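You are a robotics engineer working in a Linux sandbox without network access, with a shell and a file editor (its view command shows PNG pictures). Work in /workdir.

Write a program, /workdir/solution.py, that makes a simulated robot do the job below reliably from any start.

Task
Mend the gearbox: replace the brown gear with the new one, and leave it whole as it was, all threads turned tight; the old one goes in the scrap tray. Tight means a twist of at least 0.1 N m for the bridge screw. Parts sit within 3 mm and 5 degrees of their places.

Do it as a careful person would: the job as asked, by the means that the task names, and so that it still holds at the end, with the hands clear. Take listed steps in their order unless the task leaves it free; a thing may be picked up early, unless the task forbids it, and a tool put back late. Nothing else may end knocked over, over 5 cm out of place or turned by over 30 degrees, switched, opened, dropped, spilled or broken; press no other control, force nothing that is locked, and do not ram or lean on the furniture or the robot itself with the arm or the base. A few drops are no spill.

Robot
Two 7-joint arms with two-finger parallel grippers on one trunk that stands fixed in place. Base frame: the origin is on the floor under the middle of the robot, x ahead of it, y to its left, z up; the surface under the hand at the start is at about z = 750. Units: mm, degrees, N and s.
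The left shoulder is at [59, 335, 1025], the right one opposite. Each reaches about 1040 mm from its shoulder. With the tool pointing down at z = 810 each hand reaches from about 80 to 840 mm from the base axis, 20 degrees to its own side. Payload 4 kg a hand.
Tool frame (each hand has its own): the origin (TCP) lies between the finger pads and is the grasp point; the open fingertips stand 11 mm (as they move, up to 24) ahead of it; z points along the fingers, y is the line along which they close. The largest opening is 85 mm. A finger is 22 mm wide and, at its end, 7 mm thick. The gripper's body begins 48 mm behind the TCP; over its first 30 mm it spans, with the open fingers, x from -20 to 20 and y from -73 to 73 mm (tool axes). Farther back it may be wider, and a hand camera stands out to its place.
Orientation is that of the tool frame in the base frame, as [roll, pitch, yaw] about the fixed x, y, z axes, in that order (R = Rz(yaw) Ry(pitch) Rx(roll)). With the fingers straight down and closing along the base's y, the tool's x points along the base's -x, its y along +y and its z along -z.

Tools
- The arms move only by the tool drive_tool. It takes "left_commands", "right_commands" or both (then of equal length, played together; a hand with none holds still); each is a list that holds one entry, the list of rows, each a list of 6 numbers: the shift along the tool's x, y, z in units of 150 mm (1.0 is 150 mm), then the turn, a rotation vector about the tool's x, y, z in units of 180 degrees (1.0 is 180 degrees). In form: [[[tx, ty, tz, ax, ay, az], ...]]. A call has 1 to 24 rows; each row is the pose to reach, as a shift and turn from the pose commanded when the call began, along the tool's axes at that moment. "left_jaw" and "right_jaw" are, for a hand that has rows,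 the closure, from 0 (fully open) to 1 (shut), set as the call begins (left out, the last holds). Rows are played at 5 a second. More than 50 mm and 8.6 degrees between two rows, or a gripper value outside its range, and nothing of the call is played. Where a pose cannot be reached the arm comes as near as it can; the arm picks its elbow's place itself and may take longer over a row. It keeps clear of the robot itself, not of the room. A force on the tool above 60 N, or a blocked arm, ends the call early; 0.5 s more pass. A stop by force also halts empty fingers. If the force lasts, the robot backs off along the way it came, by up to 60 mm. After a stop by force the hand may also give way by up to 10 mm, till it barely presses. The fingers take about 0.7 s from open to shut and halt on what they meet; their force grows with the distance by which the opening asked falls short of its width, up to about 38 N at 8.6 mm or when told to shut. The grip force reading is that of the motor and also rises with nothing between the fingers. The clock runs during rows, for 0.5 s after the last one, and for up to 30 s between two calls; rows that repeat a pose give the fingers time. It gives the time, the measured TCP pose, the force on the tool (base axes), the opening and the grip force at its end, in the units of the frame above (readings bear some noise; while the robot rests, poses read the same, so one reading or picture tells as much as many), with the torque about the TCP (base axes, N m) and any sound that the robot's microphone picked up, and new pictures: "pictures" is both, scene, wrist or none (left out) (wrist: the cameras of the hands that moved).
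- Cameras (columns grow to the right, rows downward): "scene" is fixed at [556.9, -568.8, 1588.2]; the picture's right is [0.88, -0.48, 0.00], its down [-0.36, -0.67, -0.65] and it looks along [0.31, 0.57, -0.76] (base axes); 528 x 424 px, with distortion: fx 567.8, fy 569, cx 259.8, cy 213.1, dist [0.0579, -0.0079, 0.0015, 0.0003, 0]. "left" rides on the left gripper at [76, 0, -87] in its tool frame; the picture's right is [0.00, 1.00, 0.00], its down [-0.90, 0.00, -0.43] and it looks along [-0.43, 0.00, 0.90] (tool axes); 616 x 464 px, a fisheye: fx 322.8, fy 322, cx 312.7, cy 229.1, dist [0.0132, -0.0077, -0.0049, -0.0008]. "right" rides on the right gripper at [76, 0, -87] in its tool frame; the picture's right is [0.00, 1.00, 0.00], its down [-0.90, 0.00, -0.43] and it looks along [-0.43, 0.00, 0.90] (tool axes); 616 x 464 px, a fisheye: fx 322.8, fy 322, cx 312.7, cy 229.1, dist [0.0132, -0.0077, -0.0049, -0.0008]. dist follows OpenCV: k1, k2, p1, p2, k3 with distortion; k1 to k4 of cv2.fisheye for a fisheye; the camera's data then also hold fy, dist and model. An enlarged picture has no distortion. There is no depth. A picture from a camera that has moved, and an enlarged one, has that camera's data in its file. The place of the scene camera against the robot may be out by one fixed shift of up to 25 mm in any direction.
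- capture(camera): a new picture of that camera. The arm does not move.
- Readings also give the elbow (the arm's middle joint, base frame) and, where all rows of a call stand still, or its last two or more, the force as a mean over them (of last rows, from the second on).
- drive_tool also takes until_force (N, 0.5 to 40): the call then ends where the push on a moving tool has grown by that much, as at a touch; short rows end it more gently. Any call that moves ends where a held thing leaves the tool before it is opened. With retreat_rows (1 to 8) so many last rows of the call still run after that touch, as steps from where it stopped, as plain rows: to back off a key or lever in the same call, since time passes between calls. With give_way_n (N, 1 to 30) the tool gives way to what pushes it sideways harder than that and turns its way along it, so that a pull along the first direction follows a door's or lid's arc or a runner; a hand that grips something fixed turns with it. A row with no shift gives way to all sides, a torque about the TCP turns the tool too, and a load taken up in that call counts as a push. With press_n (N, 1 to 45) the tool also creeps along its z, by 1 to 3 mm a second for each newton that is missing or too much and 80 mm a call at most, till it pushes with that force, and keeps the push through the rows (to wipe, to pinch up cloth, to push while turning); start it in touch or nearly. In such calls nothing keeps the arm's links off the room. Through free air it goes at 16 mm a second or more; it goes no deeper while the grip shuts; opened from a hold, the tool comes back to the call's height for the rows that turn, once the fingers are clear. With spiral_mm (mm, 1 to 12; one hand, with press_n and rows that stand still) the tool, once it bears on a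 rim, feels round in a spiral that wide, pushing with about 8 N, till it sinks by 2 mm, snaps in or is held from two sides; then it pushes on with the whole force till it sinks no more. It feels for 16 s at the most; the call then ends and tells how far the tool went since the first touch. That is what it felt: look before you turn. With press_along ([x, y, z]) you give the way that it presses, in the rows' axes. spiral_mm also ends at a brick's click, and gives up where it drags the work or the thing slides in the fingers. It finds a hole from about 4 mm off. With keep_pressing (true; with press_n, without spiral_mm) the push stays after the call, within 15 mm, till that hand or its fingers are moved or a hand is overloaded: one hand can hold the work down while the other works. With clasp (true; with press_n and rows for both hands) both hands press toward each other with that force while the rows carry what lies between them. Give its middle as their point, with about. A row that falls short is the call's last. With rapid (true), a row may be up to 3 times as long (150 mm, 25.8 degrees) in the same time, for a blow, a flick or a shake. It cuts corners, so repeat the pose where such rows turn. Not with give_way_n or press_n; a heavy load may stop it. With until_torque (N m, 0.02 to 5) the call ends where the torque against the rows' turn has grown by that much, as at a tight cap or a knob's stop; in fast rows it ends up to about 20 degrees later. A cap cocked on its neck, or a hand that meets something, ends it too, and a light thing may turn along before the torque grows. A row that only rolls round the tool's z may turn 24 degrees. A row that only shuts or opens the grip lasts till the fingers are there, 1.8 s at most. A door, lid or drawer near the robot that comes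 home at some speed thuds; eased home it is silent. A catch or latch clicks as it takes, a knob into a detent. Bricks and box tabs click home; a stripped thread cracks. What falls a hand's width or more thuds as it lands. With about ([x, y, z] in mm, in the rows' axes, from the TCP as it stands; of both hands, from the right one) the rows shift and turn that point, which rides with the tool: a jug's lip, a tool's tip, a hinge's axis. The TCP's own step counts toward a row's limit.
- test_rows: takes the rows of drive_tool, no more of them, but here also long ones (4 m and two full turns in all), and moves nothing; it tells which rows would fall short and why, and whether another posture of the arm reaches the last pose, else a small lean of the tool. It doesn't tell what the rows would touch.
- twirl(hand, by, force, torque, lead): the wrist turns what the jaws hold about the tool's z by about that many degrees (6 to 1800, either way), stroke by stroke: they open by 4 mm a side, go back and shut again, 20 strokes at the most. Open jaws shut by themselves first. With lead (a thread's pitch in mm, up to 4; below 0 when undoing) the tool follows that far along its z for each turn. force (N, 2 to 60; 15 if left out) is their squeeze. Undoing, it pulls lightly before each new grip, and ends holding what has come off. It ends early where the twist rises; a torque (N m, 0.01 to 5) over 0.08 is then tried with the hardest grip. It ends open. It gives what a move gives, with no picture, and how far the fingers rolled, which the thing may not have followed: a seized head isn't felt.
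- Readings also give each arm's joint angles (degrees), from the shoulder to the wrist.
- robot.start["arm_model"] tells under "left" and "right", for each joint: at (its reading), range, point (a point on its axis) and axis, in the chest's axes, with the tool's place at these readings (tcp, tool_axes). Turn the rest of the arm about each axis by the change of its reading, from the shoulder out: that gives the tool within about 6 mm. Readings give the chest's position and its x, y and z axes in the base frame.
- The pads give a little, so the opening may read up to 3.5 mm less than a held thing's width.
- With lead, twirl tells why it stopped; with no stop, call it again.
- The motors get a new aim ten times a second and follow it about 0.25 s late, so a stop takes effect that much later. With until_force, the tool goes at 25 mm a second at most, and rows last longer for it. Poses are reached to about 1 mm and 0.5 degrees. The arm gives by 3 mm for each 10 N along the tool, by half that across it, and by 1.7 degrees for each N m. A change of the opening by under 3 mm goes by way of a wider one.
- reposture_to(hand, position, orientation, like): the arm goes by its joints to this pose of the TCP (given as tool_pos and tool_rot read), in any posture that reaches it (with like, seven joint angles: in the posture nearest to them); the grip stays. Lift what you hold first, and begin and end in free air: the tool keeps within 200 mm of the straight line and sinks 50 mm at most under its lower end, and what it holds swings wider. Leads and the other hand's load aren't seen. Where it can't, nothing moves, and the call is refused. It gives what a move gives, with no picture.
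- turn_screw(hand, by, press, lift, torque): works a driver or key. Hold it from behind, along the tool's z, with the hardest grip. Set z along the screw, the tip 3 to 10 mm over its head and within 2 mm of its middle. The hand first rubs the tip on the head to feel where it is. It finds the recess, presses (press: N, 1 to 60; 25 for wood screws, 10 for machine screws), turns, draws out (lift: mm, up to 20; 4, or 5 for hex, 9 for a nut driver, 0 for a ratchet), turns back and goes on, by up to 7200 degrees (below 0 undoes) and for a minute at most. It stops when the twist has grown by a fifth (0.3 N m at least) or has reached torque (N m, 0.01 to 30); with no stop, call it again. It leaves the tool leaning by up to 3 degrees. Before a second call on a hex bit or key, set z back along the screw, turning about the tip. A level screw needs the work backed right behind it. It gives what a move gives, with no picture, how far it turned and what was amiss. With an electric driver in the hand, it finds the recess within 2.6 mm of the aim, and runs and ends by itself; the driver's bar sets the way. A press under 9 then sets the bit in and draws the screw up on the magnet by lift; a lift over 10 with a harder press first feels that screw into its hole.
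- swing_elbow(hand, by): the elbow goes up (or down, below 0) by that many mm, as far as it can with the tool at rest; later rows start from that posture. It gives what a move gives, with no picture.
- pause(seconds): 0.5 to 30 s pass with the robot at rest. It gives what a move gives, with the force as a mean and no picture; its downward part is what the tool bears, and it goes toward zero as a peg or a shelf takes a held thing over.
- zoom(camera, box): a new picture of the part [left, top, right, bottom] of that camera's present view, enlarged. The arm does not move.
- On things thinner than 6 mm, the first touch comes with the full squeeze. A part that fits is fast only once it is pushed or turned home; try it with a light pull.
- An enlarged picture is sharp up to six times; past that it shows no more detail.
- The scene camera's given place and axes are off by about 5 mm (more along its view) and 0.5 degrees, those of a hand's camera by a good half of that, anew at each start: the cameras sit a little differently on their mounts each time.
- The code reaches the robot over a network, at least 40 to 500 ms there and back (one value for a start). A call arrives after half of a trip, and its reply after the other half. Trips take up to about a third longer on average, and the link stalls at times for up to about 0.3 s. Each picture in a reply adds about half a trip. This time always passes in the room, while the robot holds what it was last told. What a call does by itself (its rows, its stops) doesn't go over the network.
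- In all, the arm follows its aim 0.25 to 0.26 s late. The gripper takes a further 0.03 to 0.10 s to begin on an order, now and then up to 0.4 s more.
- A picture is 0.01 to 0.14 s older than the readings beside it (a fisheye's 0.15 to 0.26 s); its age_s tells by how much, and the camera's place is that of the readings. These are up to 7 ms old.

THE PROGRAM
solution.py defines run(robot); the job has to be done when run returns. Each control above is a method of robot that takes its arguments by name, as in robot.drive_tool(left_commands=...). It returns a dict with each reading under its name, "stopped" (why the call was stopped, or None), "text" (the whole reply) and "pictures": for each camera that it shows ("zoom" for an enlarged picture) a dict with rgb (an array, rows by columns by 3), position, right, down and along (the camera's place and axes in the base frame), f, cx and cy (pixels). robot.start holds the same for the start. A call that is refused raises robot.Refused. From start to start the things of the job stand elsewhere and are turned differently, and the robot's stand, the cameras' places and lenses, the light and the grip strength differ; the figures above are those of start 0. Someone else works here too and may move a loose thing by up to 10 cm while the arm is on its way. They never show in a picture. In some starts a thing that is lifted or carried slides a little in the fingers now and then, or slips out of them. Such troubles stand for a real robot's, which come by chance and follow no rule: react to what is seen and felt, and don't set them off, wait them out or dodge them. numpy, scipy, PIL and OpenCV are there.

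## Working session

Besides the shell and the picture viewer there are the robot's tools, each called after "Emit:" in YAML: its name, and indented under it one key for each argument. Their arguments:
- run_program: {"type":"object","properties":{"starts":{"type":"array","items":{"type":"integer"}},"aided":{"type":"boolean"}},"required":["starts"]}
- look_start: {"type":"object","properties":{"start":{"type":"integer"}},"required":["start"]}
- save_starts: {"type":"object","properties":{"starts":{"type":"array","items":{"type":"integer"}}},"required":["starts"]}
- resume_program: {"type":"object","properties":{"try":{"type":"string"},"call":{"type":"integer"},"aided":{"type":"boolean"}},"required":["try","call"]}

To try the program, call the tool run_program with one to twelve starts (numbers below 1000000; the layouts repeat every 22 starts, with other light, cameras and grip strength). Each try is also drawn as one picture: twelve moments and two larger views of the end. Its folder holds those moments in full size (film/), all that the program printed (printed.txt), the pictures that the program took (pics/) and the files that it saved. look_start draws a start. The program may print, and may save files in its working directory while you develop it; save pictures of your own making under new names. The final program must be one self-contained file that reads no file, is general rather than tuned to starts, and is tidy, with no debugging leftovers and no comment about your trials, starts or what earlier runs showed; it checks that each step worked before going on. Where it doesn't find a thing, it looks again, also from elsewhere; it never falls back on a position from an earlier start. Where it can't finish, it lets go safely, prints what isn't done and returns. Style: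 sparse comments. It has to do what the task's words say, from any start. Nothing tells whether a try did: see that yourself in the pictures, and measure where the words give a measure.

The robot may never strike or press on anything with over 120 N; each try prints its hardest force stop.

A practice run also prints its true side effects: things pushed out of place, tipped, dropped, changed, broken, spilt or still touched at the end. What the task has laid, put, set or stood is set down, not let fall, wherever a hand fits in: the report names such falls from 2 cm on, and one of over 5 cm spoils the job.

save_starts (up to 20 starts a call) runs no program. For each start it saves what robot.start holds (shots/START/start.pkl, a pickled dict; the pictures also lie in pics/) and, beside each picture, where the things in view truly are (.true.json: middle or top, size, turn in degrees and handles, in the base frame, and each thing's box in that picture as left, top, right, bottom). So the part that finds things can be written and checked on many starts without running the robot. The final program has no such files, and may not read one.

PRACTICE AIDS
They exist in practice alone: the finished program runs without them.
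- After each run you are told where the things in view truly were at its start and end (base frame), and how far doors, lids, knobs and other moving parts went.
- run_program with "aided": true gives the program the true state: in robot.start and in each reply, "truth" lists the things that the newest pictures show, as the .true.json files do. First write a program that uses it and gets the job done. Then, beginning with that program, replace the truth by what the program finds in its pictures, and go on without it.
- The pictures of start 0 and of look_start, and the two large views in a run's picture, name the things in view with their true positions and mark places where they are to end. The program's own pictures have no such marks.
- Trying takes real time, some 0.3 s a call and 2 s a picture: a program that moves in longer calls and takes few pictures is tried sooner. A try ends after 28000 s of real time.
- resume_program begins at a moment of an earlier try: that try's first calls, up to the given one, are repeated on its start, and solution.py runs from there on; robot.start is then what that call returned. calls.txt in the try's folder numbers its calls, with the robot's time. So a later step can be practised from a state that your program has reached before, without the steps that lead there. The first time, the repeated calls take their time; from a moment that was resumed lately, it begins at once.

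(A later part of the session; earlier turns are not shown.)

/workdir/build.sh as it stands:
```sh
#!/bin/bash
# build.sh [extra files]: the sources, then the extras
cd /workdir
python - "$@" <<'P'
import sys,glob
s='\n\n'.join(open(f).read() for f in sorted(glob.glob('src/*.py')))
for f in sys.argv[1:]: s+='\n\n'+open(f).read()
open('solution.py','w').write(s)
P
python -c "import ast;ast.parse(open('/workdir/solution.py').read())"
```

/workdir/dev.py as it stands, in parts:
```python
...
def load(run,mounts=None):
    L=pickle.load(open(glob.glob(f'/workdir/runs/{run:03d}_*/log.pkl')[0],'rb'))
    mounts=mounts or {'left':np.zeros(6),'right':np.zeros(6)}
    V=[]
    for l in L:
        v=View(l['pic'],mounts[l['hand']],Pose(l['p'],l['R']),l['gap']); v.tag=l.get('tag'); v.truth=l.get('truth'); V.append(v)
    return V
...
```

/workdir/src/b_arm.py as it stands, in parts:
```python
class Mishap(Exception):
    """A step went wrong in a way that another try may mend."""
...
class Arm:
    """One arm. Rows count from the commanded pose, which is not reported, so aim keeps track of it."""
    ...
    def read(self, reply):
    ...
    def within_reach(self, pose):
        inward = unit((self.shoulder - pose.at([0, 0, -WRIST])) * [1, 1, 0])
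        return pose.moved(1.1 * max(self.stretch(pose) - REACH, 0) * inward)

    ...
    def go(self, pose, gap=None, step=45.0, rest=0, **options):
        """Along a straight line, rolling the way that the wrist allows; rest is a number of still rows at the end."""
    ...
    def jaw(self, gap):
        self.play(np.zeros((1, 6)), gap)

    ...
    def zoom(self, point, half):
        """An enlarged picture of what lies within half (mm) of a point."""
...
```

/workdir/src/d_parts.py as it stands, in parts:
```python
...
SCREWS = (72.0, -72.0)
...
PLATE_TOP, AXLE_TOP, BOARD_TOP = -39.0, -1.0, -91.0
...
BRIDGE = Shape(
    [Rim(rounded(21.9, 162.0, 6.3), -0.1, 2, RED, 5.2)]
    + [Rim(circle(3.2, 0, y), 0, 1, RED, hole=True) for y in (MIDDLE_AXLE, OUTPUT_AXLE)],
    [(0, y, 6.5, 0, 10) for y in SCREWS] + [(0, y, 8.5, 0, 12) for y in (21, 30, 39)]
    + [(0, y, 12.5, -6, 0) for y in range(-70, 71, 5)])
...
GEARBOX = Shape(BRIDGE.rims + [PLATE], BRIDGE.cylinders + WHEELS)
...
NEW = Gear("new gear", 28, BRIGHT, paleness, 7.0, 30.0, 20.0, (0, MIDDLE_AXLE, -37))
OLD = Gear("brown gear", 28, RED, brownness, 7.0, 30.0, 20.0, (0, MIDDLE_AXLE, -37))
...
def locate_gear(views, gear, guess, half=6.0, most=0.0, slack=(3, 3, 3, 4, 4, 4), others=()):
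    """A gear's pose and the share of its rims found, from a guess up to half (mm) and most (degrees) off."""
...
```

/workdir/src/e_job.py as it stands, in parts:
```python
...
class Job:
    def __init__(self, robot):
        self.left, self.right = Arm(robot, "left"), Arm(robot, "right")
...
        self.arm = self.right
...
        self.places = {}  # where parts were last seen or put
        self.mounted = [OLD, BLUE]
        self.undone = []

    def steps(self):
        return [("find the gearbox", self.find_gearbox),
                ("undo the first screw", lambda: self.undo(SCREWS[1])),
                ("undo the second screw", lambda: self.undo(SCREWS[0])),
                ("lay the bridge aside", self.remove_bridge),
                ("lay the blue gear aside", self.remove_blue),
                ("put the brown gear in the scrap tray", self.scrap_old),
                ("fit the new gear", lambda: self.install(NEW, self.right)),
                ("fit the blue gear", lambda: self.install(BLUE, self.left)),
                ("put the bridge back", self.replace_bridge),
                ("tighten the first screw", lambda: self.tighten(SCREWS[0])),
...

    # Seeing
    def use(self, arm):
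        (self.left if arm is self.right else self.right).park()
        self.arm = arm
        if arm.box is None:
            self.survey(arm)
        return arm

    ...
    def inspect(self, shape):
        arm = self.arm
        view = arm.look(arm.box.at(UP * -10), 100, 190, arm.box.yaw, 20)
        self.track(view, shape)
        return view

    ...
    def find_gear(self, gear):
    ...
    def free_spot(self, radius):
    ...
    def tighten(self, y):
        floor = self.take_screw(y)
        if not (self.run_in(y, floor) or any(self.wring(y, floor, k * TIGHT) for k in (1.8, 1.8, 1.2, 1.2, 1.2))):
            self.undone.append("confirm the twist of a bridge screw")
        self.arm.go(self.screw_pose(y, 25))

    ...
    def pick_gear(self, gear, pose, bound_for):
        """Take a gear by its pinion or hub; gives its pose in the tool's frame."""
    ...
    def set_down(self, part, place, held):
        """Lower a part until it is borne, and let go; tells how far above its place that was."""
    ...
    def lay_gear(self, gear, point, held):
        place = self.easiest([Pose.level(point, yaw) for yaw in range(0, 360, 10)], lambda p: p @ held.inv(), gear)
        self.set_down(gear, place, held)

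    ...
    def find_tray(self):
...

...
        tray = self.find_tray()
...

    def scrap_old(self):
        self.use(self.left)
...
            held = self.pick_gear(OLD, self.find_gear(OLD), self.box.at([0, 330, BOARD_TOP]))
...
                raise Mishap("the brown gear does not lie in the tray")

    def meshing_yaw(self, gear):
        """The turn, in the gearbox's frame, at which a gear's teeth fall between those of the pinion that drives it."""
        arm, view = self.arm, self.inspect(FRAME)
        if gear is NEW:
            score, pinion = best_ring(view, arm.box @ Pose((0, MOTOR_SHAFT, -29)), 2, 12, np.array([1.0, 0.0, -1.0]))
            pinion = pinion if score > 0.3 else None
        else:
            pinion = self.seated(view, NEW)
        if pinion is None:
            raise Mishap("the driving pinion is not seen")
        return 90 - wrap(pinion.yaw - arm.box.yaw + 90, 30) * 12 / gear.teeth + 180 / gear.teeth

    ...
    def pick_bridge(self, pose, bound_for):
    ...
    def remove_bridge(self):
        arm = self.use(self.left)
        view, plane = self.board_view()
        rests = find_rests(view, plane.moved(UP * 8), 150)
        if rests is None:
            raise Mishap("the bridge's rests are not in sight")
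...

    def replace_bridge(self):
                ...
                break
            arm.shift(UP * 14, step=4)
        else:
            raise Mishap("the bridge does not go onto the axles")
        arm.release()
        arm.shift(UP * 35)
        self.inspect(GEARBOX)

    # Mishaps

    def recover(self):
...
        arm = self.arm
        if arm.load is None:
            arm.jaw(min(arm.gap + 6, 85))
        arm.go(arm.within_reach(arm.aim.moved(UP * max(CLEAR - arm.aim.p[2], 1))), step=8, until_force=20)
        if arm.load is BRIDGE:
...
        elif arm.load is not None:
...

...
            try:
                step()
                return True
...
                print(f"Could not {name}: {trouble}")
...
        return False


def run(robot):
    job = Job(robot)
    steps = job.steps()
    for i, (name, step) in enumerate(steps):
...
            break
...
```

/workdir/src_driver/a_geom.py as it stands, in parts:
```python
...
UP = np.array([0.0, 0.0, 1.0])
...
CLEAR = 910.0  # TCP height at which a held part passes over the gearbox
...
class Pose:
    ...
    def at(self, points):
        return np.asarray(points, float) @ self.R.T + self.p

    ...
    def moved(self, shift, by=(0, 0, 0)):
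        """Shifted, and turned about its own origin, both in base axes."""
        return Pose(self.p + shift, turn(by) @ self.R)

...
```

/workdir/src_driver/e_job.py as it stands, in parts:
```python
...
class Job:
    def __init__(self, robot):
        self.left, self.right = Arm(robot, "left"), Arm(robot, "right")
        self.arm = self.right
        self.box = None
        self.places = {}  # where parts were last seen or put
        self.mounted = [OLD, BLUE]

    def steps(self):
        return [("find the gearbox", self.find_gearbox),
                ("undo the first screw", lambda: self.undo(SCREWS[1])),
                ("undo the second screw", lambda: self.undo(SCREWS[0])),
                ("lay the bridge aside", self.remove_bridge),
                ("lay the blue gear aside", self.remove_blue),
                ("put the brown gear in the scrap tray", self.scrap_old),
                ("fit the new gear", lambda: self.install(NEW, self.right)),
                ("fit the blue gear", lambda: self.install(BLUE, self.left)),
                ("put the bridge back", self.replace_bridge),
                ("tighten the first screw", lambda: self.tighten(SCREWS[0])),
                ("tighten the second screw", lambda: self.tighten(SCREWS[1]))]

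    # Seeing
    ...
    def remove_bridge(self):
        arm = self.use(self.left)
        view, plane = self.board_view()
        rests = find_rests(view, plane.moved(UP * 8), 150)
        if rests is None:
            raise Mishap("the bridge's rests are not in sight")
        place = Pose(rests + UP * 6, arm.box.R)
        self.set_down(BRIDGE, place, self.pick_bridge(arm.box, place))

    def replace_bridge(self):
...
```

Emit:
run_program:
  starts: [7,20,8]
  aided: true

```text
start 7: the program ran to its end; ended at 283 s after 162 calls; force stops 0; side effects: none; picture: runs/026_start7/film.png
truly, at the start (base frame, mm): new gear middle [753.0, -301.0, 773.0], turned 21.0 degrees; blue output gear middle [696.0, -106.0, 832.0], turned 3.0 degrees; red bearing bridge middle [696.0, -72.0, 852.0], turned -90.0 degrees; bridge screw middle [696.0, 0.0, 844.0], turned -90.0 degrees; bridge screw middle [696.0, -144.0, 844.0], turned -90.0 degrees; brown gear middle [696.0, -68.0, 827.0], turned 84.0 degrees; drive scrap top [690.0, 192.0, 762.0], turned -90.0 degrees; yellow cross screwdriver middle [622.0, -260.0, 773.0], turned -90.0 degrees; scrap tray middle [690.0, 192.0, 770.0], turned -90.0 degrees; gearbox frame middle [696.0, -72.0, 803.0], turned -90.0 degrees; repair board middle [670.0, -70.0, 759.0], turned -90.0 degrees
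truly, at the end (base frame, mm): new gear middle [755.0, -300.0, 773.0], turned 21.0 degrees; blue output gear middle [698.0, -104.0, 832.0], turned 3.0 degrees; red bearing bridge middle [698.0, -70.0, 852.0], turned -90.0 degrees; bridge screw middle [698.0, 2.0, 844.0], turned -100.0 degrees; bridge screw middle [698.0, -142.0, 844.0], turned -113.0 degrees; brown gear middle [698.0, -66.0, 827.0], turned 84.0 degrees; drive scrap top [692.0, 193.0, 762.0], turned -90.0 degrees; yellow cross screwdriver middle [624.0, -259.0, 773.0], turned -90.0 degrees
truly, parts that move: parts scale tare button slides from 0 (shut) to 2 (open) mm: -0 at the start, -0 to -0 on the way, -0 at the end; tight bore of the green idler wheel slides from 0 (shut) to 5 (open) mm: 0 at the start, 0 to 0 on the way, 0 at the end

start 20: the program ran to its end; ended at 284 s after 162 calls; force stops 0; side effects: none; picture: runs/026_start20/film.png
truly, at the start (base frame, mm): new gear middle [686.0, -336.0, 773.0], turned 0.0 degrees; blue output gear middle [696.0, -156.0, 832.0], turned 3.0 degrees; red bearing bridge middle [696.0, -122.0, 852.0], turned -90.0 degrees; bridge screw middle [696.0, -50.0, 844.0], turned -90.0 degrees; bridge screw middle [696.0, -194.0, 844.0], turned -90.0 degrees; brown gear middle [696.0, -118.0, 827.0], turned 84.0 degrees; drive scrap top [690.0, 142.0, 762.0], turned -90.0 degrees; yellow cross screwdriver middle [622.0, -310.0, 773.0], turned -90.0 degrees; scrap tray middle [690.0, 142.0, 770.0], turned -90.0 degrees; gearbox frame middle [696.0, -122.0, 803.0], turned -90.0 degrees; repair board middle [670.0, -120.0, 759.0], turned -90.0 degrees
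truly, at the end (base frame, mm): new gear middle [688.0, -335.0, 773.0], turned 0.0 degrees; blue output gear middle [698.0, -155.0, 832.0], turned 3.0 degrees; red bearing bridge middle [698.0, -121.0, 852.0], turned -90.0 degrees; bridge screw middle [698.0, -49.0, 844.0], turned -107.0 degrees; bridge screw middle [698.0, -193.0, 844.0], turned -112.0 degrees; brown gear middle [698.0, -117.0, 827.0], turned 84.0 degrees; drive scrap top [692.0, 143.0, 762.0], turned -90.0 degrees; yellow cross screwdriver middle [624.0, -309.0, 773.0], turned -90.0 degrees
truly, parts that move: parts scale tare button slides from 0 (shut) to 2 (open) mm: -0 at the start, -0 to -0 on the way, -0 at the end; tight bore of the green idler wheel slides from 0 (shut) to 5 (open) mm: 0 at the start, 0 to 0 on the way, 0 at the end

start 8: the program ran to its end; ended at 276 s after 170 calls; force stops 0; side effects: none; picture: runs/026_start8/film.png
truly, at the start (base frame, mm): new gear middle [706.0, -166.0, 773.0], turned 171.0 degrees; blue output gear middle [646.0, -6.0, 832.0], turned 3.0 degrees; red bearing bridge middle [646.0, 28.0, 852.0], turned -90.0 degrees; bridge screw middle [646.0, 100.0, 844.0], turned -90.0 degrees; bridge screw middle [646.0, -44.0, 844.0], turned -90.0 degrees; brown gear middle [646.0, 32.0, 827.0], turned 84.0 degrees; drive scrap top [640.0, 292.0, 762.0], turned -90.0 degrees; yellow cross screwdriver middle [572.0, -160.0, 773.0], turned -90.0 degrees; gearbox frame middle [646.0, 28.0, 803.0], turned -90.0 degrees; repair board middle [620.0, 30.0, 759.0], turned -90.0 degrees; ball bearing middle [785.0, -150.0, 753.0], turned -90.0 degrees; green idler wheel middle [800.0, -210.0, 756.0], turned -90.0 degrees; scrap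 tray middle [640.0, 292.0, 770.0], turned -90.0 degrees; parts scale tare button middle [789.0, -65.0, 769.0], slid to -0.0 (shut 0.0, open 2.0)
truly, at the end (base frame, mm): new gear middle [707.0, -166.0, 773.0], turned 171.0 degrees; blue output gear middle [647.0, -5.0, 832.0], turned 3.0 degrees; red bearing bridge middle [648.0, 29.0, 852.0], turned -90.0 degrees; bridge screw middle [648.0, 101.0, 844.0], turned -104.0 degrees; bridge screw middle [648.0, -43.0, 844.0], turned -107.0 degrees; brown gear middle [647.0, 33.0, 827.0], turned 84.0 degrees; drive scrap top [641.0, 292.0, 762.0], turned -90.0 degrees; scrap tray middle [641.0, 292.0, 770.0], turned -90.0 degrees
truly, parts that move: parts scale tare button slides from 0 (shut) to 2 (open) mm: -0 at the start, -0 to -0 on the way, -0 at the end; tight bore of the green idler wheel slides from 0 (shut) to 5 (open) mm: 0 at the start, 0 to 0 on the way, 0 at the end
```

```bash
cd /workdir && for s in 7 20 8; do echo == $s; grep -h -E "YAW|press_n" runs/026_start$s/log.txt | sed -e "s/'keep_pressing': True//; s/the commanded pose.*//; s/e \[0. 0. 0.\] \[0. 0. 0.\]//; s/q \[.*'press_n'//" | cut -c1-170 | awk '/YAW/ || (NR<9)'; done
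```

```text
== 7
 #27 43.9 r n6 [697.3  -0.6 876.2]  F [-12.9  -6.1  38.3] T [-0.2   0.34  0.  ] gap 0.0 28.2 : 45, } 
 #28 51.8 r n20 [703.7  -3.2 877.3]  F [-0.9 -0.7  2.4] T [0.05 0.06 0.04] gap 0.0 30.7 : 45} ['stops so far: 1', 'stopped in row 20 (right hand): the arm was blocked; 
YAW 0.18 - [([697.0, 0.0], -93.0), ([696.0, -144.0], -90.0)]
 #39 66.2 r n6 [696.9  -1.  876.3]  F [-13.9  -7.3  39.6] T [-0.17  0.34  0.03] gap 0.0 28.0 : 45, } ['stops so far: 1']
 #40 72.8 r n20 [703.4  -3.1 877.1]  F [0.  0.3 2.5] T [-0.07 -0.12 -0.03] gap 0.0 30.6 : 45} ['stops so far: 2', 'stopped in row 20 (right hand): the arm was blocked; 
YAW 0.18 - [([697.0, 1.0], -95.0), ([696.0, -143.0], -90.0)]
 #51 87.5 r n6 [696.3  -2.3 876.2]  F [-13.3  -6.4  39.6] T [-0.15  0.34 -0.01] gap 0.0 27.7 : 45, } ['stops so far: 2']
 #52 94.9 r n20 [701.7  -2.8 877.2]  F [-0.1 -0.2  2.7] T [-0.04  0.1   0.03] gap 0.0 29.1 : 45} ['stops so far: 3', 'stopped in row 20 (right hand): the arm was blocked;
YAW 0.12 - [([697.0, 1.0], -97.0), ([697.0, -143.0], -90.0)]
YAW 0.12 STOP [([697.0, 1.0], -99.0), ([697.0, -143.0], -90.0)]
YAW 0.12 STOP [([697.0, 1.0], -100.0), ([697.0, -143.0], -90.0)]
YAW pinch False 38.3 [([697.0, 1.0], -100.0), ([697.0, -143.0], -108.0)]
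YAW 0.18 - [([698.0, 1.0], -100.0), ([697.0, -143.0], -110.0)]
YAW 0.18 - [([698.0, 1.0], -100.0), ([698.0, -143.0], -111.0)]
YAW 0.12 STOP [([698.0, 1.0], -100.0), ([698.0, -143.0], -111.0)]
YAW 0.12 - [([698.0, 1.0], -100.0), ([698.0, -143.0], -113.0)]
YAW 0.12 STOP [([698.0, 2.0], -100.0), ([698.0, -142.0], -113.0)]
== 20
 #27 46.5 r n6 [695.2 -50.7 876.3]  F [-13.   -6.5  40.9] T [-0.11  0.29 -0.01] gap 0.1 11.3 : 45, } 
 #28 53.5 r n20 [698.7 -50.9 876.2]  F [-8.5 -4.7 44.6] T [-0.13  0.37  0.16] gap 0.1 11.3 : 45} 
YAW 0.18 - [([697.0, -50.0], -100.0), ([696.0, -194.0], -90.0)]
 #39 68.1 r n6 [695.7 -51.1 876.4]  F [-15.4  -7.3  40.9] T [-0.12  0.31  0.03] gap 0.0 11.1 : 45, } 
 #40 74.7 r n20 [699.5 -51.1 876.2]  F [-8.2 -6.  44.6] T [-0.16  0.3   0.08] gap 0.0 10.7 : 45} 
YAW 0.18 - [([697.0, -50.0], -103.0), ([696.0, -194.0], -90.0)]
 #51 89.7 r n6 [695.1 -50.4 876.3]  F [-12.4  -7.2  39.7] T [-0.12  0.31  0.04] gap 0.1 11.3 : 45, } 
 #52 94.9 r n20 [698.2 -50.8 876.9]  F [-2.1 -1.   1.8] T [-0.01  0.05  0.03] gap 0.1 17.3 : 45} ['stopped in row 13 (right hand): the torque grew by the amount asked; 
YAW 0.12 STOP [([697.0, -49.0], -105.0), ([697.0, -193.0], -90.0)]
YAW 0.12 - [([697.0, -49.0], -107.0), ([697.0, -193.0], -90.0)]
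YAW 0.12 STOP [([697.0, -49.0], -107.0), ([697.0, -193.0], -90.0)]
YAW pinch False 20.4 [([697.0, -49.0], -107.0), ([696.0, -193.0], -101.0)]
YAW 0.18 - [([697.0, -49.0], -107.0), ([697.0, -193.0], -105.0)]
YAW 0.18 - [([698.0, -49.0], -107.0), ([698.0, -193.0], -107.0)]
YAW 0.12 STOP [([698.0, -49.0], -107.0), ([698.0, -193.0], -109.0)]
YAW 0.12 STOP [([698.0, -49.0], -107.0), ([698.0, -193.0], -111.0)]
YAW 0.12 - [([698.0, -49.0], -107.0), ([698.0, -193.0], -112.0)]
== 8
 #34 61.1 l n6 [646.4  99.2 876.1]  F [-15.8   4.6  42.9] T [ 0.13  0.32 -0.02] gap 0.1 13.2 : 45, } 
 #35 68.9 l n20 [648.4  95.5 876.1]  F [-10.    2.2  45.1] T [0.25 0.39 0.07] gap 0.1 13.3 : 45} 
YAW 0.18 - [([647.0, 100.0], -100.0), ([646.0, -44.0], -90.0)]
 #46 82.8 l n6 [646.6  99.5 876.2]  F [-13.5   4.5  43.2] T [0.1  0.39 0.04] gap 0.1 13.0 : 45, } 
 #47 89.4 l n20 [649.   95.8 876.3]  F [-9.9 -0.2 44.1] T [0.13 0.33 0.12] gap 0.1 13.7 : 45} 
YAW 0.18 - [([647.0, 100.0], -103.0), ([646.0, -44.0], -90.0)]
 #58 103.9 l n6 [646.2  99.7 876.4]  F [-12.7   4.7  43.2] T [0.1  0.26 0.02] gap 0.1 12.9 : 45, } 
 #59 105.0 l n20 [647.  100.8 876.6]  F [-0.8  0.4  3.4] T [0.06 0.05 0.02] gap 0.1 13.2 : 45} ['stopped in row 3 (left hand): the torque grew by the amount asked; 
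YAW 0.12 STOP [([647.0, 99.0], -103.0), ([647.0, -45.0], -90.0)]
YAW 0.12 STOP [([647.0, 99.0], -104.0), ([647.0, -45.0], -90.0)]
YAW 0.12 STOP [([647.0, 99.0], -104.0), ([647.0, -45.0], -90.0)]
YAW pinch False 22.9 [([647.0, 99.0], -104.0), ([646.0, -45.0], -101.0)]
YAW 0.18 - [([647.0, 100.0], -104.0), ([647.0, -44.0], -103.0)]
YAW 0.18 - [([647.0, 100.0], -104.0), ([647.0, -44.0], -105.0)]
YAW 0.12 STOP [([647.0, 100.0], -104.0), ([647.0, -44.0], -105.0)]
YAW 0.12 STOP [([648.0, 101.0], -104.0), ([648.0, -43.0], -107.0)]
YAW 0.12 STOP [([648.0, 101.0], -104.0), ([648.0, -43.0], -107.0)]
```

```bash
cd /workdir && python - <<'E'
p='src/e_job.py'; s=open(p).read()

def sub(a,b):
    global s
    assert s.count(a)==1,(s.count(a),a)
    s=s.replace(a,b)

sub('''        self.left, self.right = Arm(robot, "left"), Arm(robot, "right")
''','''        self.left, self.right = Arm(robot, "left"), Arm(robot, "right")
        self.troubles = (Mishap, robot.Refused, ValueError)
''')
sub('''                ("tighten the second screw", lambda: self.tighten(SCREWS[1]))]
''','''                ("tighten the second screw", lambda: self.tighten(SCREWS[1])),
                ("look the gearbox over", lambda: self.inspect(GEARBOX))]
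''')

# tray
a=s.index('    def scrap_old'); b=s.index('    def meshing_yaw')
s=s[:a]+'''    def old_in_tray(self):
        tray = self.find_tray()
        return locate_gear([self.arm.zoom(tray.p, 70)], OLD, tray, 22)[1] > 0.35

    def scrap_old(self):
        self.use(self.left)
        if OLD in self.mounted or not self.old_in_tray():
            held = self.pick_gear(OLD, self.find_gear(OLD), self.box.at([0, 330, BOARD_TOP]))
            self.lay_gear(OLD, self.find_tray().p, held)
            if not self.old_in_tray():
                raise Mishap("the brown gear does not lie in the tray")

'''+s[b:]

# recovery and run
a=s.index('    def recover(self):')
s=s[:a]+'''    # Mishaps

    def recover(self):
        """Get clear of the work, and set down what is held."""
        arm = self.arm
        if arm.load is None:
            arm.jaw(min(arm.gap + 6, 85))
        arm.go(arm.within_reach(arm.aim.moved(UP * max(CLEAR - arm.aim.p[2], 1))), step=8, until_force=20)
        if arm.load is BRIDGE:
            self.set_down(BRIDGE, self.rests, arm.held)
        elif arm.load is not None:
            self.lay_gear(arm.load, self.places[NEW].p if arm.load is NEW else self.free_spot(arm.load.radius), arm.held)

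    def attempt(self, name, step, tries=4):
        for _ in range(tries):
            try:
                step()
                return True
            except self.troubles as trouble:
                print(f"Could not {name}: {trouble}")
                if step != self.recover:
                    self.attempt("get clear", self.recover)
        return False


def run(robot):
    job = Job(robot)
    steps = job.steps()
    for i, (name, step) in enumerate(steps):
        if not job.attempt(name, step):
            job.undone += [name for name, _ in steps[i:]]
            break
    job.attempt("draw the hand back", job.arm.park)
    print("Not done: " + "; ".join(job.undone) if job.undone else "The gearbox is mended.")
'''
sub('''        self.box = None
        self.places''','''        self.box = self.rests = None
        self.places''')
sub('''        place = Pose(rests + UP * 6, arm.box.R)
        self.set_down(BRIDGE, place, self.pick_bridge(arm.box, place))
''','''        self.rests = Pose(rests + UP * 6, arm.box.R)
        self.set_down(BRIDGE, self.rests, self.pick_bridge(arm.box, self.rests))
''')
open(p,'w').write(s)
E
./build.sh devhook.py
```

```text
(no output)
```

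Emit:
run_program:
  starts: [20,100,101,102,103,104,105,106,107,108,109,110]

```text
start 20: the program ran to its end; ended at 869 s after 326 calls; force stops 0; side effects: none; picture: runs/027_start20/film.png
truly, at the start (base frame, mm): new gear middle [686.0, -336.0, 773.0], turned 0.0 degrees; blue output gear middle [696.0, -156.0, 832.0], turned 3.0 degrees; red bearing bridge middle [696.0, -122.0, 852.0], turned -90.0 degrees; bridge screw middle [696.0, -50.0, 844.0], turned -90.0 degrees; bridge screw middle [696.0, -194.0, 844.0], turned -90.0 degrees; brown gear middle [696.0, -118.0, 827.0], turned 84.0 degrees; drive scrap top [690.0, 142.0, 762.0], turned -90.0 degrees; yellow cross screwdriver middle [622.0, -310.0, 773.0], turned -90.0 degrees; scrap tray middle [690.0, 142.0, 770.0], turned -90.0 degrees; gearbox frame middle [696.0, -122.0, 803.0], turned -90.0 degrees; repair board middle [670.0, -120.0, 759.0], turned -90.0 degrees
truly, at the end (base frame, mm): new gear middle [697.0, -117.0, 827.0], turned 71.0 degrees; blue output gear middle [697.0, -155.0, 832.0], turned 23.0 degrees; red bearing bridge middle [697.0, -121.0, 852.0], turned -90.0 degrees; bridge screw middle [698.0, -49.0, 844.0], turned -84.0 degrees; bridge screw middle [698.0, -193.0, 844.0], turned -98.0 degrees; brown gear middle [690.0, 144.0, 777.0], turned 121.0 degrees; drive scrap top [691.0, 142.0, 762.0], turned -90.0 degrees; yellow cross screwdriver middle [623.0, -310.0, 773.0], turned -90.0 degrees
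truly, parts that move: parts scale tare button slides from 0 (shut) to 2 (open) mm: -0 at the start, -0 to -0 on the way, -0 at the end; tight bore of the green idler wheel slides from 0 (shut) to 5 (open) mm: 0 at the start, 0 to 0 on the way, 0 at the end
0: 24s; 1: 105s; 2: 107s; 3: 44s; 4: 30s; 5: 29s; 6: 46s; 7: 46s; 8: 34s; 9: 205s; 10: 192s; 11: 4s; The gearbox is mended.

start 100: the program ran to its end; ended at 967 s after 332 calls; force stops 0; side effects: none; picture: runs/027_start100/film.png
truly, at the start (base frame, mm): new gear middle [657.0, -220.0, 773.0], turned 36.0 degrees; blue output gear middle [596.0, -6.0, 832.0], turned 3.0 degrees; red bearing bridge middle [596.0, 28.0, 852.0], turned -90.0 degrees; bridge screw middle [596.0, 100.0, 844.0], turned -90.0 degrees; bridge screw middle [596.0, -44.0, 844.0], turned -90.0 degrees; brown gear middle [596.0, 32.0, 827.0], turned 84.0 degrees; drive scrap top [590.0, 292.0, 762.0], turned -90.0 degrees; yellow cross screwdriver middle [522.0, -160.0, 773.0], turned -90.0 degrees; gearbox frame middle [596.0, 28.0, 803.0], turned -90.0 degrees; repair board middle [570.0, 30.0, 759.0], turned -90.0 degrees; ball bearing middle [735.0, -150.0, 753.0], turned -90.0 degrees; green idler wheel middle [750.0, -210.0, 756.0], turned -90.0 degrees; parts scale tare button middle [739.0, -65.0, 769.0], slid to -0.0 (shut 0.0, open 2.0); scrap tray middle [590.0, 292.0, 770.0], turned -90.0 degrees; mug middle [880.0, -210.0, 797.0], turned -120.0 degrees; parts scale middle [825.0, -10.0, 759.0], turned -90.0 degrees
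truly, at the end (base frame, mm): new gear middle [597.0, 33.0, 827.0], turned 83.0 degrees; blue output gear middle [597.0, -5.0, 832.0], turned 3.0 degrees; red bearing bridge middle [597.0, 29.0, 852.0], turned -90.0 degrees; bridge screw middle [597.0, 101.0, 844.0], turned -101.0 degrees; bridge screw middle [597.0, -43.0, 844.0], turned -176.0 degrees; brown gear middle [591.0, 293.0, 777.0], turned 130.0 degrees; drive scrap top [591.0, 292.0, 762.0], turned -90.0 degrees; scrap tray middle [591.0, 292.0, 770.0], turned -90.0 degrees; yellow cross screwdriver middle [523.0, -160.0, 773.0], turned -90.0 degrees
truly, parts that move: parts scale tare button slides from 0 (shut) to 2 (open) mm: -0 at the start, -0 to -0 on the way, -0 at the end; tight bore of the green idler wheel slides from 0 (shut) to 5 (open) mm: 0 at the start, 0 to 0 on the way, 0 at the end
0: 28s; 1: 125s; 2: 126s; 3: 31s; 4: 33s; 5: 35s; 6: 54s; 7: 57s; Could not put the bridge back: the bridge slipped out of the fingers
8: 32s; 9: 200s; 10: 212s; 11: 4s; The gearbox is mended.

start 101: the program ran to its end; ended at 165 s after 63 calls; force stops 0; side effects: none; picture: runs/027_start101/film.png
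truly, at the start (base frame, mm): new gear middle [749.0, -319.0, 769.0], turned -136.0 degrees; blue output gear middle [646.0, -156.0, 832.0], turned 3.0 degrees; red bearing bridge middle [646.0, -122.0, 852.0], turned -90.0 degrees; bridge screw middle [646.0, -50.0, 844.0], turned -90.0 degrees; bridge screw middle [646.0, -194.0, 844.0], turned -90.0 degrees; brown gear middle [646.0, -118.0, 827.0], turned 84.0 degrees; drive scrap top [640.0, 142.0, 762.0], turned -90.0 degrees; yellow cross screwdriver middle [572.0, -310.0, 773.0], turned -90.0 degrees; scrap tray middle [640.0, 142.0, 770.0], turned -90.0 degrees; gearbox frame middle [646.0, -122.0, 803.0], turned -90.0 degrees; repair board middle [620.0, -120.0, 759.0], turned -90.0 degrees
truly, at the end (base frame, mm): new gear middle [749.0, -319.0, 769.0], turned -136.0 degrees; blue output gear middle [645.0, -156.0, 832.0], turned 3.0 degrees; red bearing bridge middle [646.0, -122.0, 852.0], turned -90.0 degrees; bridge screw middle [646.0, -50.0, 844.0], turned -90.0 degrees; bridge screw middle [645.0, -194.0, 850.0], turned -48.0 degrees; brown gear middle [646.0, -118.0, 827.0], turned 84.0 degrees; drive scrap top [640.0, 142.0, 762.0], turned -90.0 degrees; yellow cross screwdriver middle [572.0, -310.0, 773.0], turned -90.0 degrees
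truly, parts that move: parts scale tare button slides from 0 (shut) to 2 (open) mm: -0 at the start, -0 to -0 on the way, -0 at the end; tight bore of the green idler wheel slides from 0 (shut) to 5 (open) mm: 0 at the start, 0 to 0 on the way, 0 at the end
0: 24s; 1: 113s; Could not undo the second screw: the fingers did not come down beside the screw
Could not undo the second screw: the fingers did not come down beside the screw
Could not undo the second screw: the fingers did not come down beside the screw
Could not undo the second screw: the fingers did not come down beside the screw
Not done: undo the second screw; lay the bridge aside; lay the blue gear aside; put the brown gear in the scrap tray; fit the new gear; fit the blue gear; put the bridge back; tighten the first screw; tighten the second screw; look the gearbox over

start 102: the program ran to its end; ended at 852 s after 320 calls; force stops 0; side effects: none; picture: runs/027_start102/film.png
truly, at the start (base frame, mm): new gear middle [738.0, -77.0, 770.0], turned -162.0 degrees; blue output gear middle [646.0, -106.0, 832.0], turned 3.0 degrees; red bearing bridge middle [646.0, -72.0, 852.0], turned -90.0 degrees; bridge screw middle [646.0, 0.0, 844.0], turned -90.0 degrees; bridge screw middle [646.0, -144.0, 844.0], turned -90.0 degrees; brown gear middle [646.0, -68.0, 827.0], turned 84.0 degrees; drive scrap top [640.0, 192.0, 762.0], turned -90.0 degrees; yellow cross screwdriver middle [572.0, -260.0, 773.0], turned -90.0 degrees; gearbox frame middle [646.0, -72.0, 803.0], turned -90.0 degrees; repair board middle [620.0, -70.0, 759.0], turned -90.0 degrees; scrap tray middle [640.0, 192.0, 770.0], turned -90.0 degrees; ball bearing middle [785.0, -250.0, 753.0], turned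 -90.0 degrees; parts scale tare button middle [789.0, -165.0, 769.0], slid to -0.0 (shut 0.0, open 2.0)
truly, at the end (base frame, mm): new gear middle [647.0, -67.0, 827.0], turned -109.0 degrees; blue output gear middle [647.0, -105.0, 832.0], turned 23.0 degrees; red bearing bridge middle [647.0, -72.0, 852.0], turned -90.0 degrees; bridge screw middle [647.0, 0.0, 844.0], turned -74.0 degrees; bridge screw middle [647.0, -144.0, 844.0], turned -79.0 degrees; brown gear middle [641.0, 191.0, 777.0], turned 120.0 degrees; drive scrap top [641.0, 192.0, 762.0], turned -90.0 degrees; yellow cross screwdriver middle [573.0, -260.0, 773.0], turned -90.0 degrees
truly, parts that move: parts scale tare button slides from 0 (shut) to 2 (open) mm: -0 at the start, -0 to -0 on the way, -0 at the end; tight bore of the green idler wheel slides from 0 (shut) to 5 (open) mm: 0 at the start, 0 to 0 on the way, 0 at the end
0: 24s; 1: 102s; 2: 106s; 3: 42s; 4: 28s; 5: 29s; 6: 43s; 7: 42s; 8: 33s; 9: 185s; 10: 210s; 11: 4s; The gearbox is mended.

start 103: the program ran to its end; ended at 901 s after 307 calls; force stops 0; side effects: none; picture: runs/027_start103/film.png
truly, at the start (base frame, mm): new gear middle [707.0, -267.0, 773.0], turned 25.0 degrees; blue output gear middle [646.0, -56.0, 832.0], turned 3.0 degrees; red bearing bridge middle [646.0, -22.0, 852.0], turned -90.0 degrees; bridge screw middle [646.0, 50.0, 844.0], turned -90.0 degrees; bridge screw middle [646.0, -94.0, 844.0], turned -90.0 degrees; brown gear middle [646.0, -18.0, 827.0], turned 84.0 degrees; drive scrap top [640.0, 242.0, 762.0], turned -90.0 degrees; yellow cross screwdriver middle [572.0, -210.0, 773.0], turned -90.0 degrees; scrap tray middle [640.0, 242.0, 770.0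], turned -90.0 degrees; gearbox frame middle [646.0, -22.0, 803.0], turned -90.0 degrees; repair board middle [620.0, -20.0, 759.0], turned -90.0 degrees; ball bearing middle [785.0, -200.0, 753.0], turned -90.0 degrees; tight bore of the green idler wheel middle [800.0, -260.0, 758.0], slid to 0.0 (shut 0.0, open 5.0); green idler wheel middle [800.0, -260.0, 756.0], turned -90.0 degrees; thumb nut middle [800.0, 360.0, 764.0], turned -63.0 degrees; parts scale tare button middle [789.0, -115.0, 769.0], slid to -0.0 (shut 0.0, open 2.0)
truly, at the end (base frame, mm): new gear middle [646.0, -17.0, 827.0], turned 83.0 degrees; blue output gear middle [646.0, -55.0, 832.0], turned 3.0 degrees; red bearing bridge middle [646.0, -21.0, 852.0], turned -90.0 degrees; bridge screw middle [647.0, 51.0, 844.0], turned -76.0 degrees; bridge screw middle [647.0, -93.0, 844.0], turned -98.0 degrees; brown gear middle [640.0, 242.0, 777.0], turned 131.0 degrees; drive scrap top [640.0, 242.0, 762.0], turned -90.0 degrees; yellow cross screwdriver middle [572.0, -210.0, 773.0], turned -90.0 degrees
truly, parts that move: tight bore of the green idler wheel slides from 0 (shut) to 5 (open) mm: 0 at the start, 0 to 0 on the way, 0 at the end; parts scale tare button slides from 0 (shut) to 2 (open) mm: -0 at the start, -0 to -0 on the way, -0 at the end
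0: 27s; 1: 109s; 2: 130s; 3: 30s; 4: 33s; 5: 35s; 6: 57s; 7: 54s; 8: 35s; 9: 164s; 10: 218s; 11: 4s; The gearbox is mended.

start 104: the program ran to its end; ended at 907 s after 331 calls; force stops 0; side effects: none; picture: runs/027_start104/film.png
truly, at the start (base frame, mm): new gear middle [808.0, -220.0, 765.0], turned 139.0 degrees; blue output gear middle [696.0, -106.0, 832.0], turned 3.0 degrees; red bearing bridge middle [696.0, -72.0, 852.0], turned -90.0 degrees; bridge screw middle [696.0, 0.0, 844.0], turned -90.0 degrees; bridge screw middle [696.0, -144.0, 844.0], turned -90.0 degrees; brown gear middle [696.0, -68.0, 827.0], turned 84.0 degrees; drive scrap top [690.0, 192.0, 762.0], turned -90.0 degrees; yellow cross screwdriver middle [622.0, -260.0, 773.0], turned -90.0 degrees; gearbox frame middle [696.0, -72.0, 803.0], turned -90.0 degrees; repair board middle [670.0, -70.0, 759.0], turned -90.0 degrees; scrap tray middle [690.0, 192.0, 770.0], turned -90.0 degrees
truly, at the end (base frame, mm): new gear middle [698.0, -66.0, 827.0], turned -161.0 degrees; blue output gear middle [698.0, -104.0, 832.0], turned -9.0 degrees; red bearing bridge middle [698.0, -71.0, 852.0], turned -90.0 degrees; bridge screw middle [698.0, 1.0, 844.0], turned -104.0 degrees; bridge screw middle [698.0, -143.0, 844.0], turned -102.0 degrees; brown gear middle [692.0, 193.0, 777.0], turned 120.0 degrees; drive scrap top [691.0, 193.0, 762.0], turned -90.0 degrees; yellow cross screwdriver middle [624.0, -259.0, 773.0], turned -90.0 degrees
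truly, parts that move: parts scale tare button slides from 0 (shut) to 2 (open) mm: -0 at the start, -0 to -0 on the way, -0 at the end; tight bore of the green idler wheel slides from 0 (shut) to 5 (open) mm: 0 at the start, 0 to 0 on the way, 0 at the end
0: 24s; 1: 105s; 2: 128s; 3: 29s; 4: 30s; 5: 30s; 6: 48s; 7: 42s; 8: 34s; 9: 213s; 10: 219s; 11: 3s; The gearbox is mended.

start 105: the program ran to its end; ended at 861 s after 317 calls; force stops 0; side effects: none; picture: runs/027_start105/film.png
truly, at the start (base frame, mm): new gear middle [744.0, -274.0, 773.0], turned 32.0 degrees; blue output gear middle [696.0, -156.0, 832.0], turned 3.0 degrees; red bearing bridge middle [696.0, -122.0, 852.0], turned -90.0 degrees; bridge screw middle [696.0, -194.0, 844.0], turned -90.0 degrees; brown gear middle [696.0, -118.0, 827.0], turned 84.0 degrees; drive scrap top [690.0, 142.0, 762.0], turned -90.0 degrees; yellow cross screwdriver middle [622.0, -310.0, 773.0], turned -90.0 degrees; scrap tray middle [690.0, 142.0, 770.0], turned -90.0 degrees; gearbox frame middle [696.0, -122.0, 803.0], turned -90.0 degrees; repair board middle [670.0, -120.0, 759.0], turned -90.0 degrees
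truly, at the end (base frame, mm): new gear middle [697.0, -117.0, 827.0], turned 83.0 degrees; blue output gear middle [697.0, -155.0, 832.0], turned -11.0 degrees; red bearing bridge middle [697.0, -121.0, 852.0], turned -90.0 degrees; bridge screw middle [697.0, -49.0, 844.0], turned -82.0 degrees; bridge screw middle [697.0, -193.0, 844.0], turned -78.0 degrees; brown gear middle [691.0, 140.0, 777.0], turned 120.0 degrees; drive scrap top [691.0, 142.0, 762.0], turned -90.0 degrees; yellow cross screwdriver middle [623.0, -310.0, 773.0], turned -90.0 degrees
truly, parts that move: parts scale tare button slides from 0 (shut) to 2 (open) mm: -0 at the start, -0 to -0 on the way, -0 at the end; tight bore of the green idler wheel slides from 0 (shut) to 5 (open) mm: 0 at the start, 0 to 0 on the way, 0 at the end
0: 24s; 1: 104s; 2: 108s; 3: 44s; 4: 28s; 5: 29s; 6: 42s; 7: 45s; 8: 30s; 9: 206s; 10: 194s; 11: 3s; The gearbox is mended.

start 106: the program ran to its end; ended at 840 s after 300 calls; force stops 0; side effects: none; picture: runs/027_start106/film.png
truly, at the start (base frame, mm): new gear middle [748.0, -346.0, 769.0], turned -115.0 degrees; blue output gear middle [646.0, -106.0, 832.0], turned 3.0 degrees; red bearing bridge middle [646.0, -72.0, 852.0], turned -90.0 degrees; bridge screw middle [646.0, 0.0, 844.0], turned -90.0 degrees; bridge screw middle [646.0, -144.0, 844.0], turned -90.0 degrees; brown gear middle [646.0, -68.0, 827.0], turned 84.0 degrees; drive scrap top [640.0, 192.0, 762.0], turned -90.0 degrees; yellow cross screwdriver middle [572.0, -260.0, 773.0], turned -90.0 degrees; scrap tray middle [640.0, 192.0, 770.0], turned -90.0 degrees; gearbox frame middle [646.0, -72.0, 803.0], turned -90.0 degrees; repair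 board middle [620.0, -70.0, 759.0], turned -90.0 degrees; ball bearing middle [785.0, -250.0, 753.0], turned -90.0 degrees; parts scale tare button middle [789.0, -165.0, 769.0], slid to -0.0 (shut 0.0, open 2.0); tight bore of the green idler wheel middle [800.0, -310.0, 758.0], slid to 0.0 (shut 0.0, open 5.0); green idler wheel middle [800.0, -310.0, 756.0], turned -90.0 degrees
truly, at the end (base frame, mm): new gear middle [646.0, -68.0, 827.0], turned -45.0 degrees; blue output gear middle [646.0, -106.0, 832.0], turned 21.0 degrees; red bearing bridge middle [646.0, -72.0, 852.0], turned -90.0 degrees; bridge screw middle [646.0, -1.0, 844.0], turned -173.0 degrees; bridge screw middle [646.0, -145.0, 844.0], turned 149.0 degrees; brown gear middle [639.0, 191.0, 777.0], turned 120.0 degrees; drive scrap top [640.0, 192.0, 762.0], turned -90.0 degrees; yellow cross screwdriver middle [572.0, -260.0, 773.0], turned -90.0 degrees
truly, parts that move: parts scale tare button slides from 0 (shut) to 2 (open) mm: -0 at the start, -0 to -0 on the way, -0 at the end; tight bore of the green idler wheel slides from 0 (shut) to 5 (open) mm: 0 at the start, 0 to 0 on the way, 0 at the end; press ram slides from 0 (shut) to 34 (open) mm: 0 at the start, 0 to 0 on the way, 0 at the end
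0: 24s; 1: 115s; 2: 137s; 3: 26s; 4: 28s; 5: 28s; 6: 48s; 7: 43s; 8: 46s; 9: 154s; 10: 185s; 11: 3s; The gearbox is mended.

start 107: the program ran to its end; ended at 786 s after 315 calls; force stops 0; side effects: none; picture: runs/027_start107/film.png
truly, at the start (base frame, mm): new gear middle [726.0, -305.0, 772.0], turned 95.0 degrees; blue output gear middle [646.0, -56.0, 832.0], turned 3.0 degrees; red bearing bridge middle [646.0, -22.0, 852.0], turned -90.0 degrees; bridge screw middle [646.0, 50.0, 844.0], turned -90.0 degrees; bridge screw middle [646.0, -94.0, 844.0], turned -90.0 degrees; brown gear middle [646.0, -18.0, 827.0], turned 84.0 degrees; drive scrap top [640.0, 242.0, 762.0], turned -90.0 degrees; scrap tray middle [640.0, 242.0, 770.0], turned -90.0 degrees; gearbox frame middle [646.0, -22.0, 803.0], turned -90.0 degrees; repair board middle [620.0, -20.0, 759.0], turned -90.0 degrees; yellow cross screwdriver middle [572.0, -210.0, 773.0], turned -90.0 degrees; parts tray middle [825.0, 165.0, 760.0], turned -90.0 degrees; thumb nut middle [800.0, 360.0, 764.0], turned -63.0 degrees; clamp plate middle [800.0, 360.0, 762.0], turned -63.0 degrees
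truly, at the end (base frame, mm): new gear middle [647.0, -17.0, 827.0], turned 161.0 degrees; blue output gear middle [647.0, -55.0, 832.0], turned -5.0 degrees; red bearing bridge middle [647.0, -21.0, 852.0], turned -90.0 degrees; bridge screw middle [647.0, 51.0, 844.0], turned -83.0 degrees; bridge screw middle [647.0, -93.0, 844.0], turned -90.0 degrees; brown gear middle [642.0, 241.0, 777.0], turned 129.0 degrees; drive scrap top [641.0, 242.0, 762.0], turned -90.0 degrees; yellow cross screwdriver middle [573.0, -210.0, 773.0], turned -90.0 degrees
truly, parts that move: parts scale tare button slides from 0 (shut) to 2 (open) mm: -0 at the start, -0 to -0 on the way, -0 at the end; tight bore of the green idler wheel slides from 0 (shut) to 5 (open) mm: 0 at the start, 0 to 0 on the way, 0 at the end; press ram slides from 0 (shut) to 34 (open) mm: 0 at the start, 0 to 0 on the way, 0 at the end
0: 24s; 1: 102s; 2: 117s; 3: 25s; 4: 26s; 5: 28s; 6: 47s; 7: 45s; 8: 29s; 9: 161s; 10: 174s; 11: 4s; The gearbox is mended.

start 108: the program ran to its end; ended at 819 s after 305 calls; force stops 0; side effects: none; picture: runs/027_start108/film.png
truly, at the start (base frame, mm): new gear middle [686.0, -336.0, 773.0], turned 0.0 degrees; blue output gear middle [696.0, -156.0, 832.0], turned 3.0 degrees; red bearing bridge middle [696.0, -122.0, 852.0], turned -90.0 degrees; bridge screw middle [696.0, -50.0, 844.0], turned -90.0 degrees; bridge screw middle [696.0, -194.0, 844.0], turned -90.0 degrees; brown gear middle [696.0, -118.0, 827.0], turned 84.0 degrees; drive scrap top [690.0, 142.0, 762.0], turned -90.0 degrees; yellow cross screwdriver middle [622.0, -310.0, 773.0], turned -90.0 degrees; scrap tray middle [690.0, 142.0, 770.0],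 turned -90.0 degrees; gearbox frame middle [696.0, -122.0, 803.0], turned -90.0 degrees; repair board middle [670.0, -120.0, 759.0], turned -90.0 degrees
truly, at the end (base frame, mm): new gear middle [696.0, -118.0, 827.0], turned 83.0 degrees; blue output gear middle [695.0, -156.0, 832.0], turned 3.0 degrees; red bearing bridge middle [696.0, -122.0, 852.0], turned -90.0 degrees; bridge screw middle [696.0, -50.0, 844.0], turned -92.0 degrees; bridge screw middle [695.0, -194.0, 844.0], turned -74.0 degrees; brown gear middle [689.0, 141.0, 777.0], turned 120.0 degrees; drive scrap top [690.0, 142.0, 762.0], turned -90.0 degrees; yellow cross screwdriver middle [622.0, -310.0, 773.0], turned -90.0 degrees
truly, parts that move: parts scale tare button slides from 0 (shut) to 2 (open) mm: -0 at the start, -0 to -0 on the way, -0 at the end; tight bore of the green idler wheel slides from 0 (shut) to 5 (open) mm: 0 at the start, 0 to 0 on the way, 0 at the end
0: 24s; 1: 104s; 2: 107s; 3: 43s; 4: 27s; 5: 29s; Could not fit the new gear: the fingers met something above the new gear
6: 37s; 7: 42s; 8: 29s; 9: 207s; 10: 141s; 11: 3s; The gearbox is mended.

start 109: the program ran to its end; ended at 831 s after 325 calls; force stops 0; side effects: none; picture: runs/027_start109/film.png
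truly, at the start (base frame, mm): new gear middle [643.0, -154.0, 773.0], turned -161.0 degrees; blue output gear middle [596.0, 44.0, 832.0], turned 3.0 degrees; red bearing bridge middle [596.0, 78.0, 852.0], turned -90.0 degrees; bridge screw middle [596.0, 150.0, 844.0], turned -90.0 degrees; bridge screw middle [596.0, 6.0, 844.0], turned -90.0 degrees; brown gear middle [596.0, 82.0, 827.0], turned 84.0 degrees; drive scrap top [590.0, 342.0, 762.0], turned -90.0 degrees; yellow cross screwdriver middle [522.0, -110.0, 773.0], turned -90.0 degrees; scrap tray middle [590.0, 342.0, 770.0], turned -90.0 degrees; gearbox frame middle [596.0, 78.0, 803.0], turned -90.0 degrees; repair board middle [570.0, 80.0, 759.0], turned -90.0 degrees
truly, at the end (base frame, mm): new gear middle [597.0, 81.0, 827.0], turned -97.0 degrees; blue output gear middle [597.0, 44.0, 832.0], turned 31.0 degrees; red bearing bridge middle [598.0, 77.0, 852.0], turned -90.0 degrees; bridge screw middle [598.0, 149.0, 844.0], turned -101.0 degrees; bridge screw middle [598.0, 5.0, 844.0], turned -79.0 degrees; brown gear middle [591.0, 341.0, 777.0], turned 140.0 degrees; drive scrap top [591.0, 342.0, 762.0], turned -90.0 degrees; scrap tray middle [591.0, 342.0, 770.0], turned -90.0 degrees
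truly, parts that move: parts scale tare button slides from 0 (shut) to 2 (open) mm: -0 at the start, -0 to -0 on the way, -0 at the end; tight bore of the green idler wheel slides from 0 (shut) to 5 (open) mm: 0 at the start, 0 to 0 on the way, 0 at the end
0: 25s; 1: 120s; 2: 98s; 3: 26s; 4: 29s; 5: 29s; 6: 47s; 7: 45s; 8: 33s; 9: 182s; 10: 193s; 11: 3s; The gearbox is mended.

start 110: the program ran to its end; ended at 786 s after 296 calls; force stops 0; side effects: none; picture: runs/027_start110/film.png
truly, at the start (base frame, mm): new gear middle [728.0, -194.0, 772.0], turned 78.0 degrees; blue output gear middle [646.0, -56.0, 832.0], turned 3.0 degrees; red bearing bridge middle [646.0, -22.0, 852.0], turned -90.0 degrees; bridge screw middle [646.0, 50.0, 844.0], turned -90.0 degrees; bridge screw middle [646.0, -94.0, 844.0], turned -90.0 degrees; brown gear middle [646.0, -18.0, 827.0], turned 84.0 degrees; drive scrap top [640.0, 242.0, 762.0], turned -90.0 degrees; yellow cross screwdriver middle [572.0, -210.0, 773.0], turned -90.0 degrees; gearbox frame middle [646.0, -22.0, 803.0], turned -90.0 degrees; repair board middle [620.0, -20.0, 759.0], turned -90.0 degrees; scrap tray middle [640.0, 242.0, 770.0], turned -90.0 degrees; ball bearing middle [785.0, -200.0, 753.0], turned -90.0 degrees; green idler wheel middle [800.0, -260.0, 756.0], turned -90.0 degrees; parts scale tare button middle [789.0, -115.0, 769.0], slid to -0.0 (shut 0.0, open 2.0)
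truly, at the end (base frame, mm): new gear middle [646.0, -18.0, 827.0], turned 135.0 degrees; blue output gear middle [646.0, -56.0, 832.0], turned -8.0 degrees; red bearing bridge middle [646.0, -23.0, 852.0], turned -90.0 degrees; bridge screw middle [647.0, 50.0, 844.0], turned -73.0 degrees; bridge screw middle [646.0, -94.0, 844.0], turned -103.0 degrees; brown gear middle [640.0, 241.0, 777.0], turned 130.0 degrees; drive scrap top [640.0, 241.0, 762.0], turned -90.0 degrees; yellow cross screwdriver middle [572.0, -211.0, 773.0], turned -90.0 degrees
truly, parts that move: parts scale tare button slides from 0 (shut) to 2 (open) mm: -0 at the start, -0 to -0 on the way, -0 at the end; tight bore of the green idler wheel slides from 0 (shut) to 5 (open) mm: 0 at the start, 0 to 0 on the way, 0 at the end
0: 24s; 1: 101s; 2: 121s; 3: 27s; 4: 28s; 5: 30s; 6: 46s; 7: 40s; 8: 30s; 9: 188s; 10: 146s; 11: 3s; The gearbox is mended.
```

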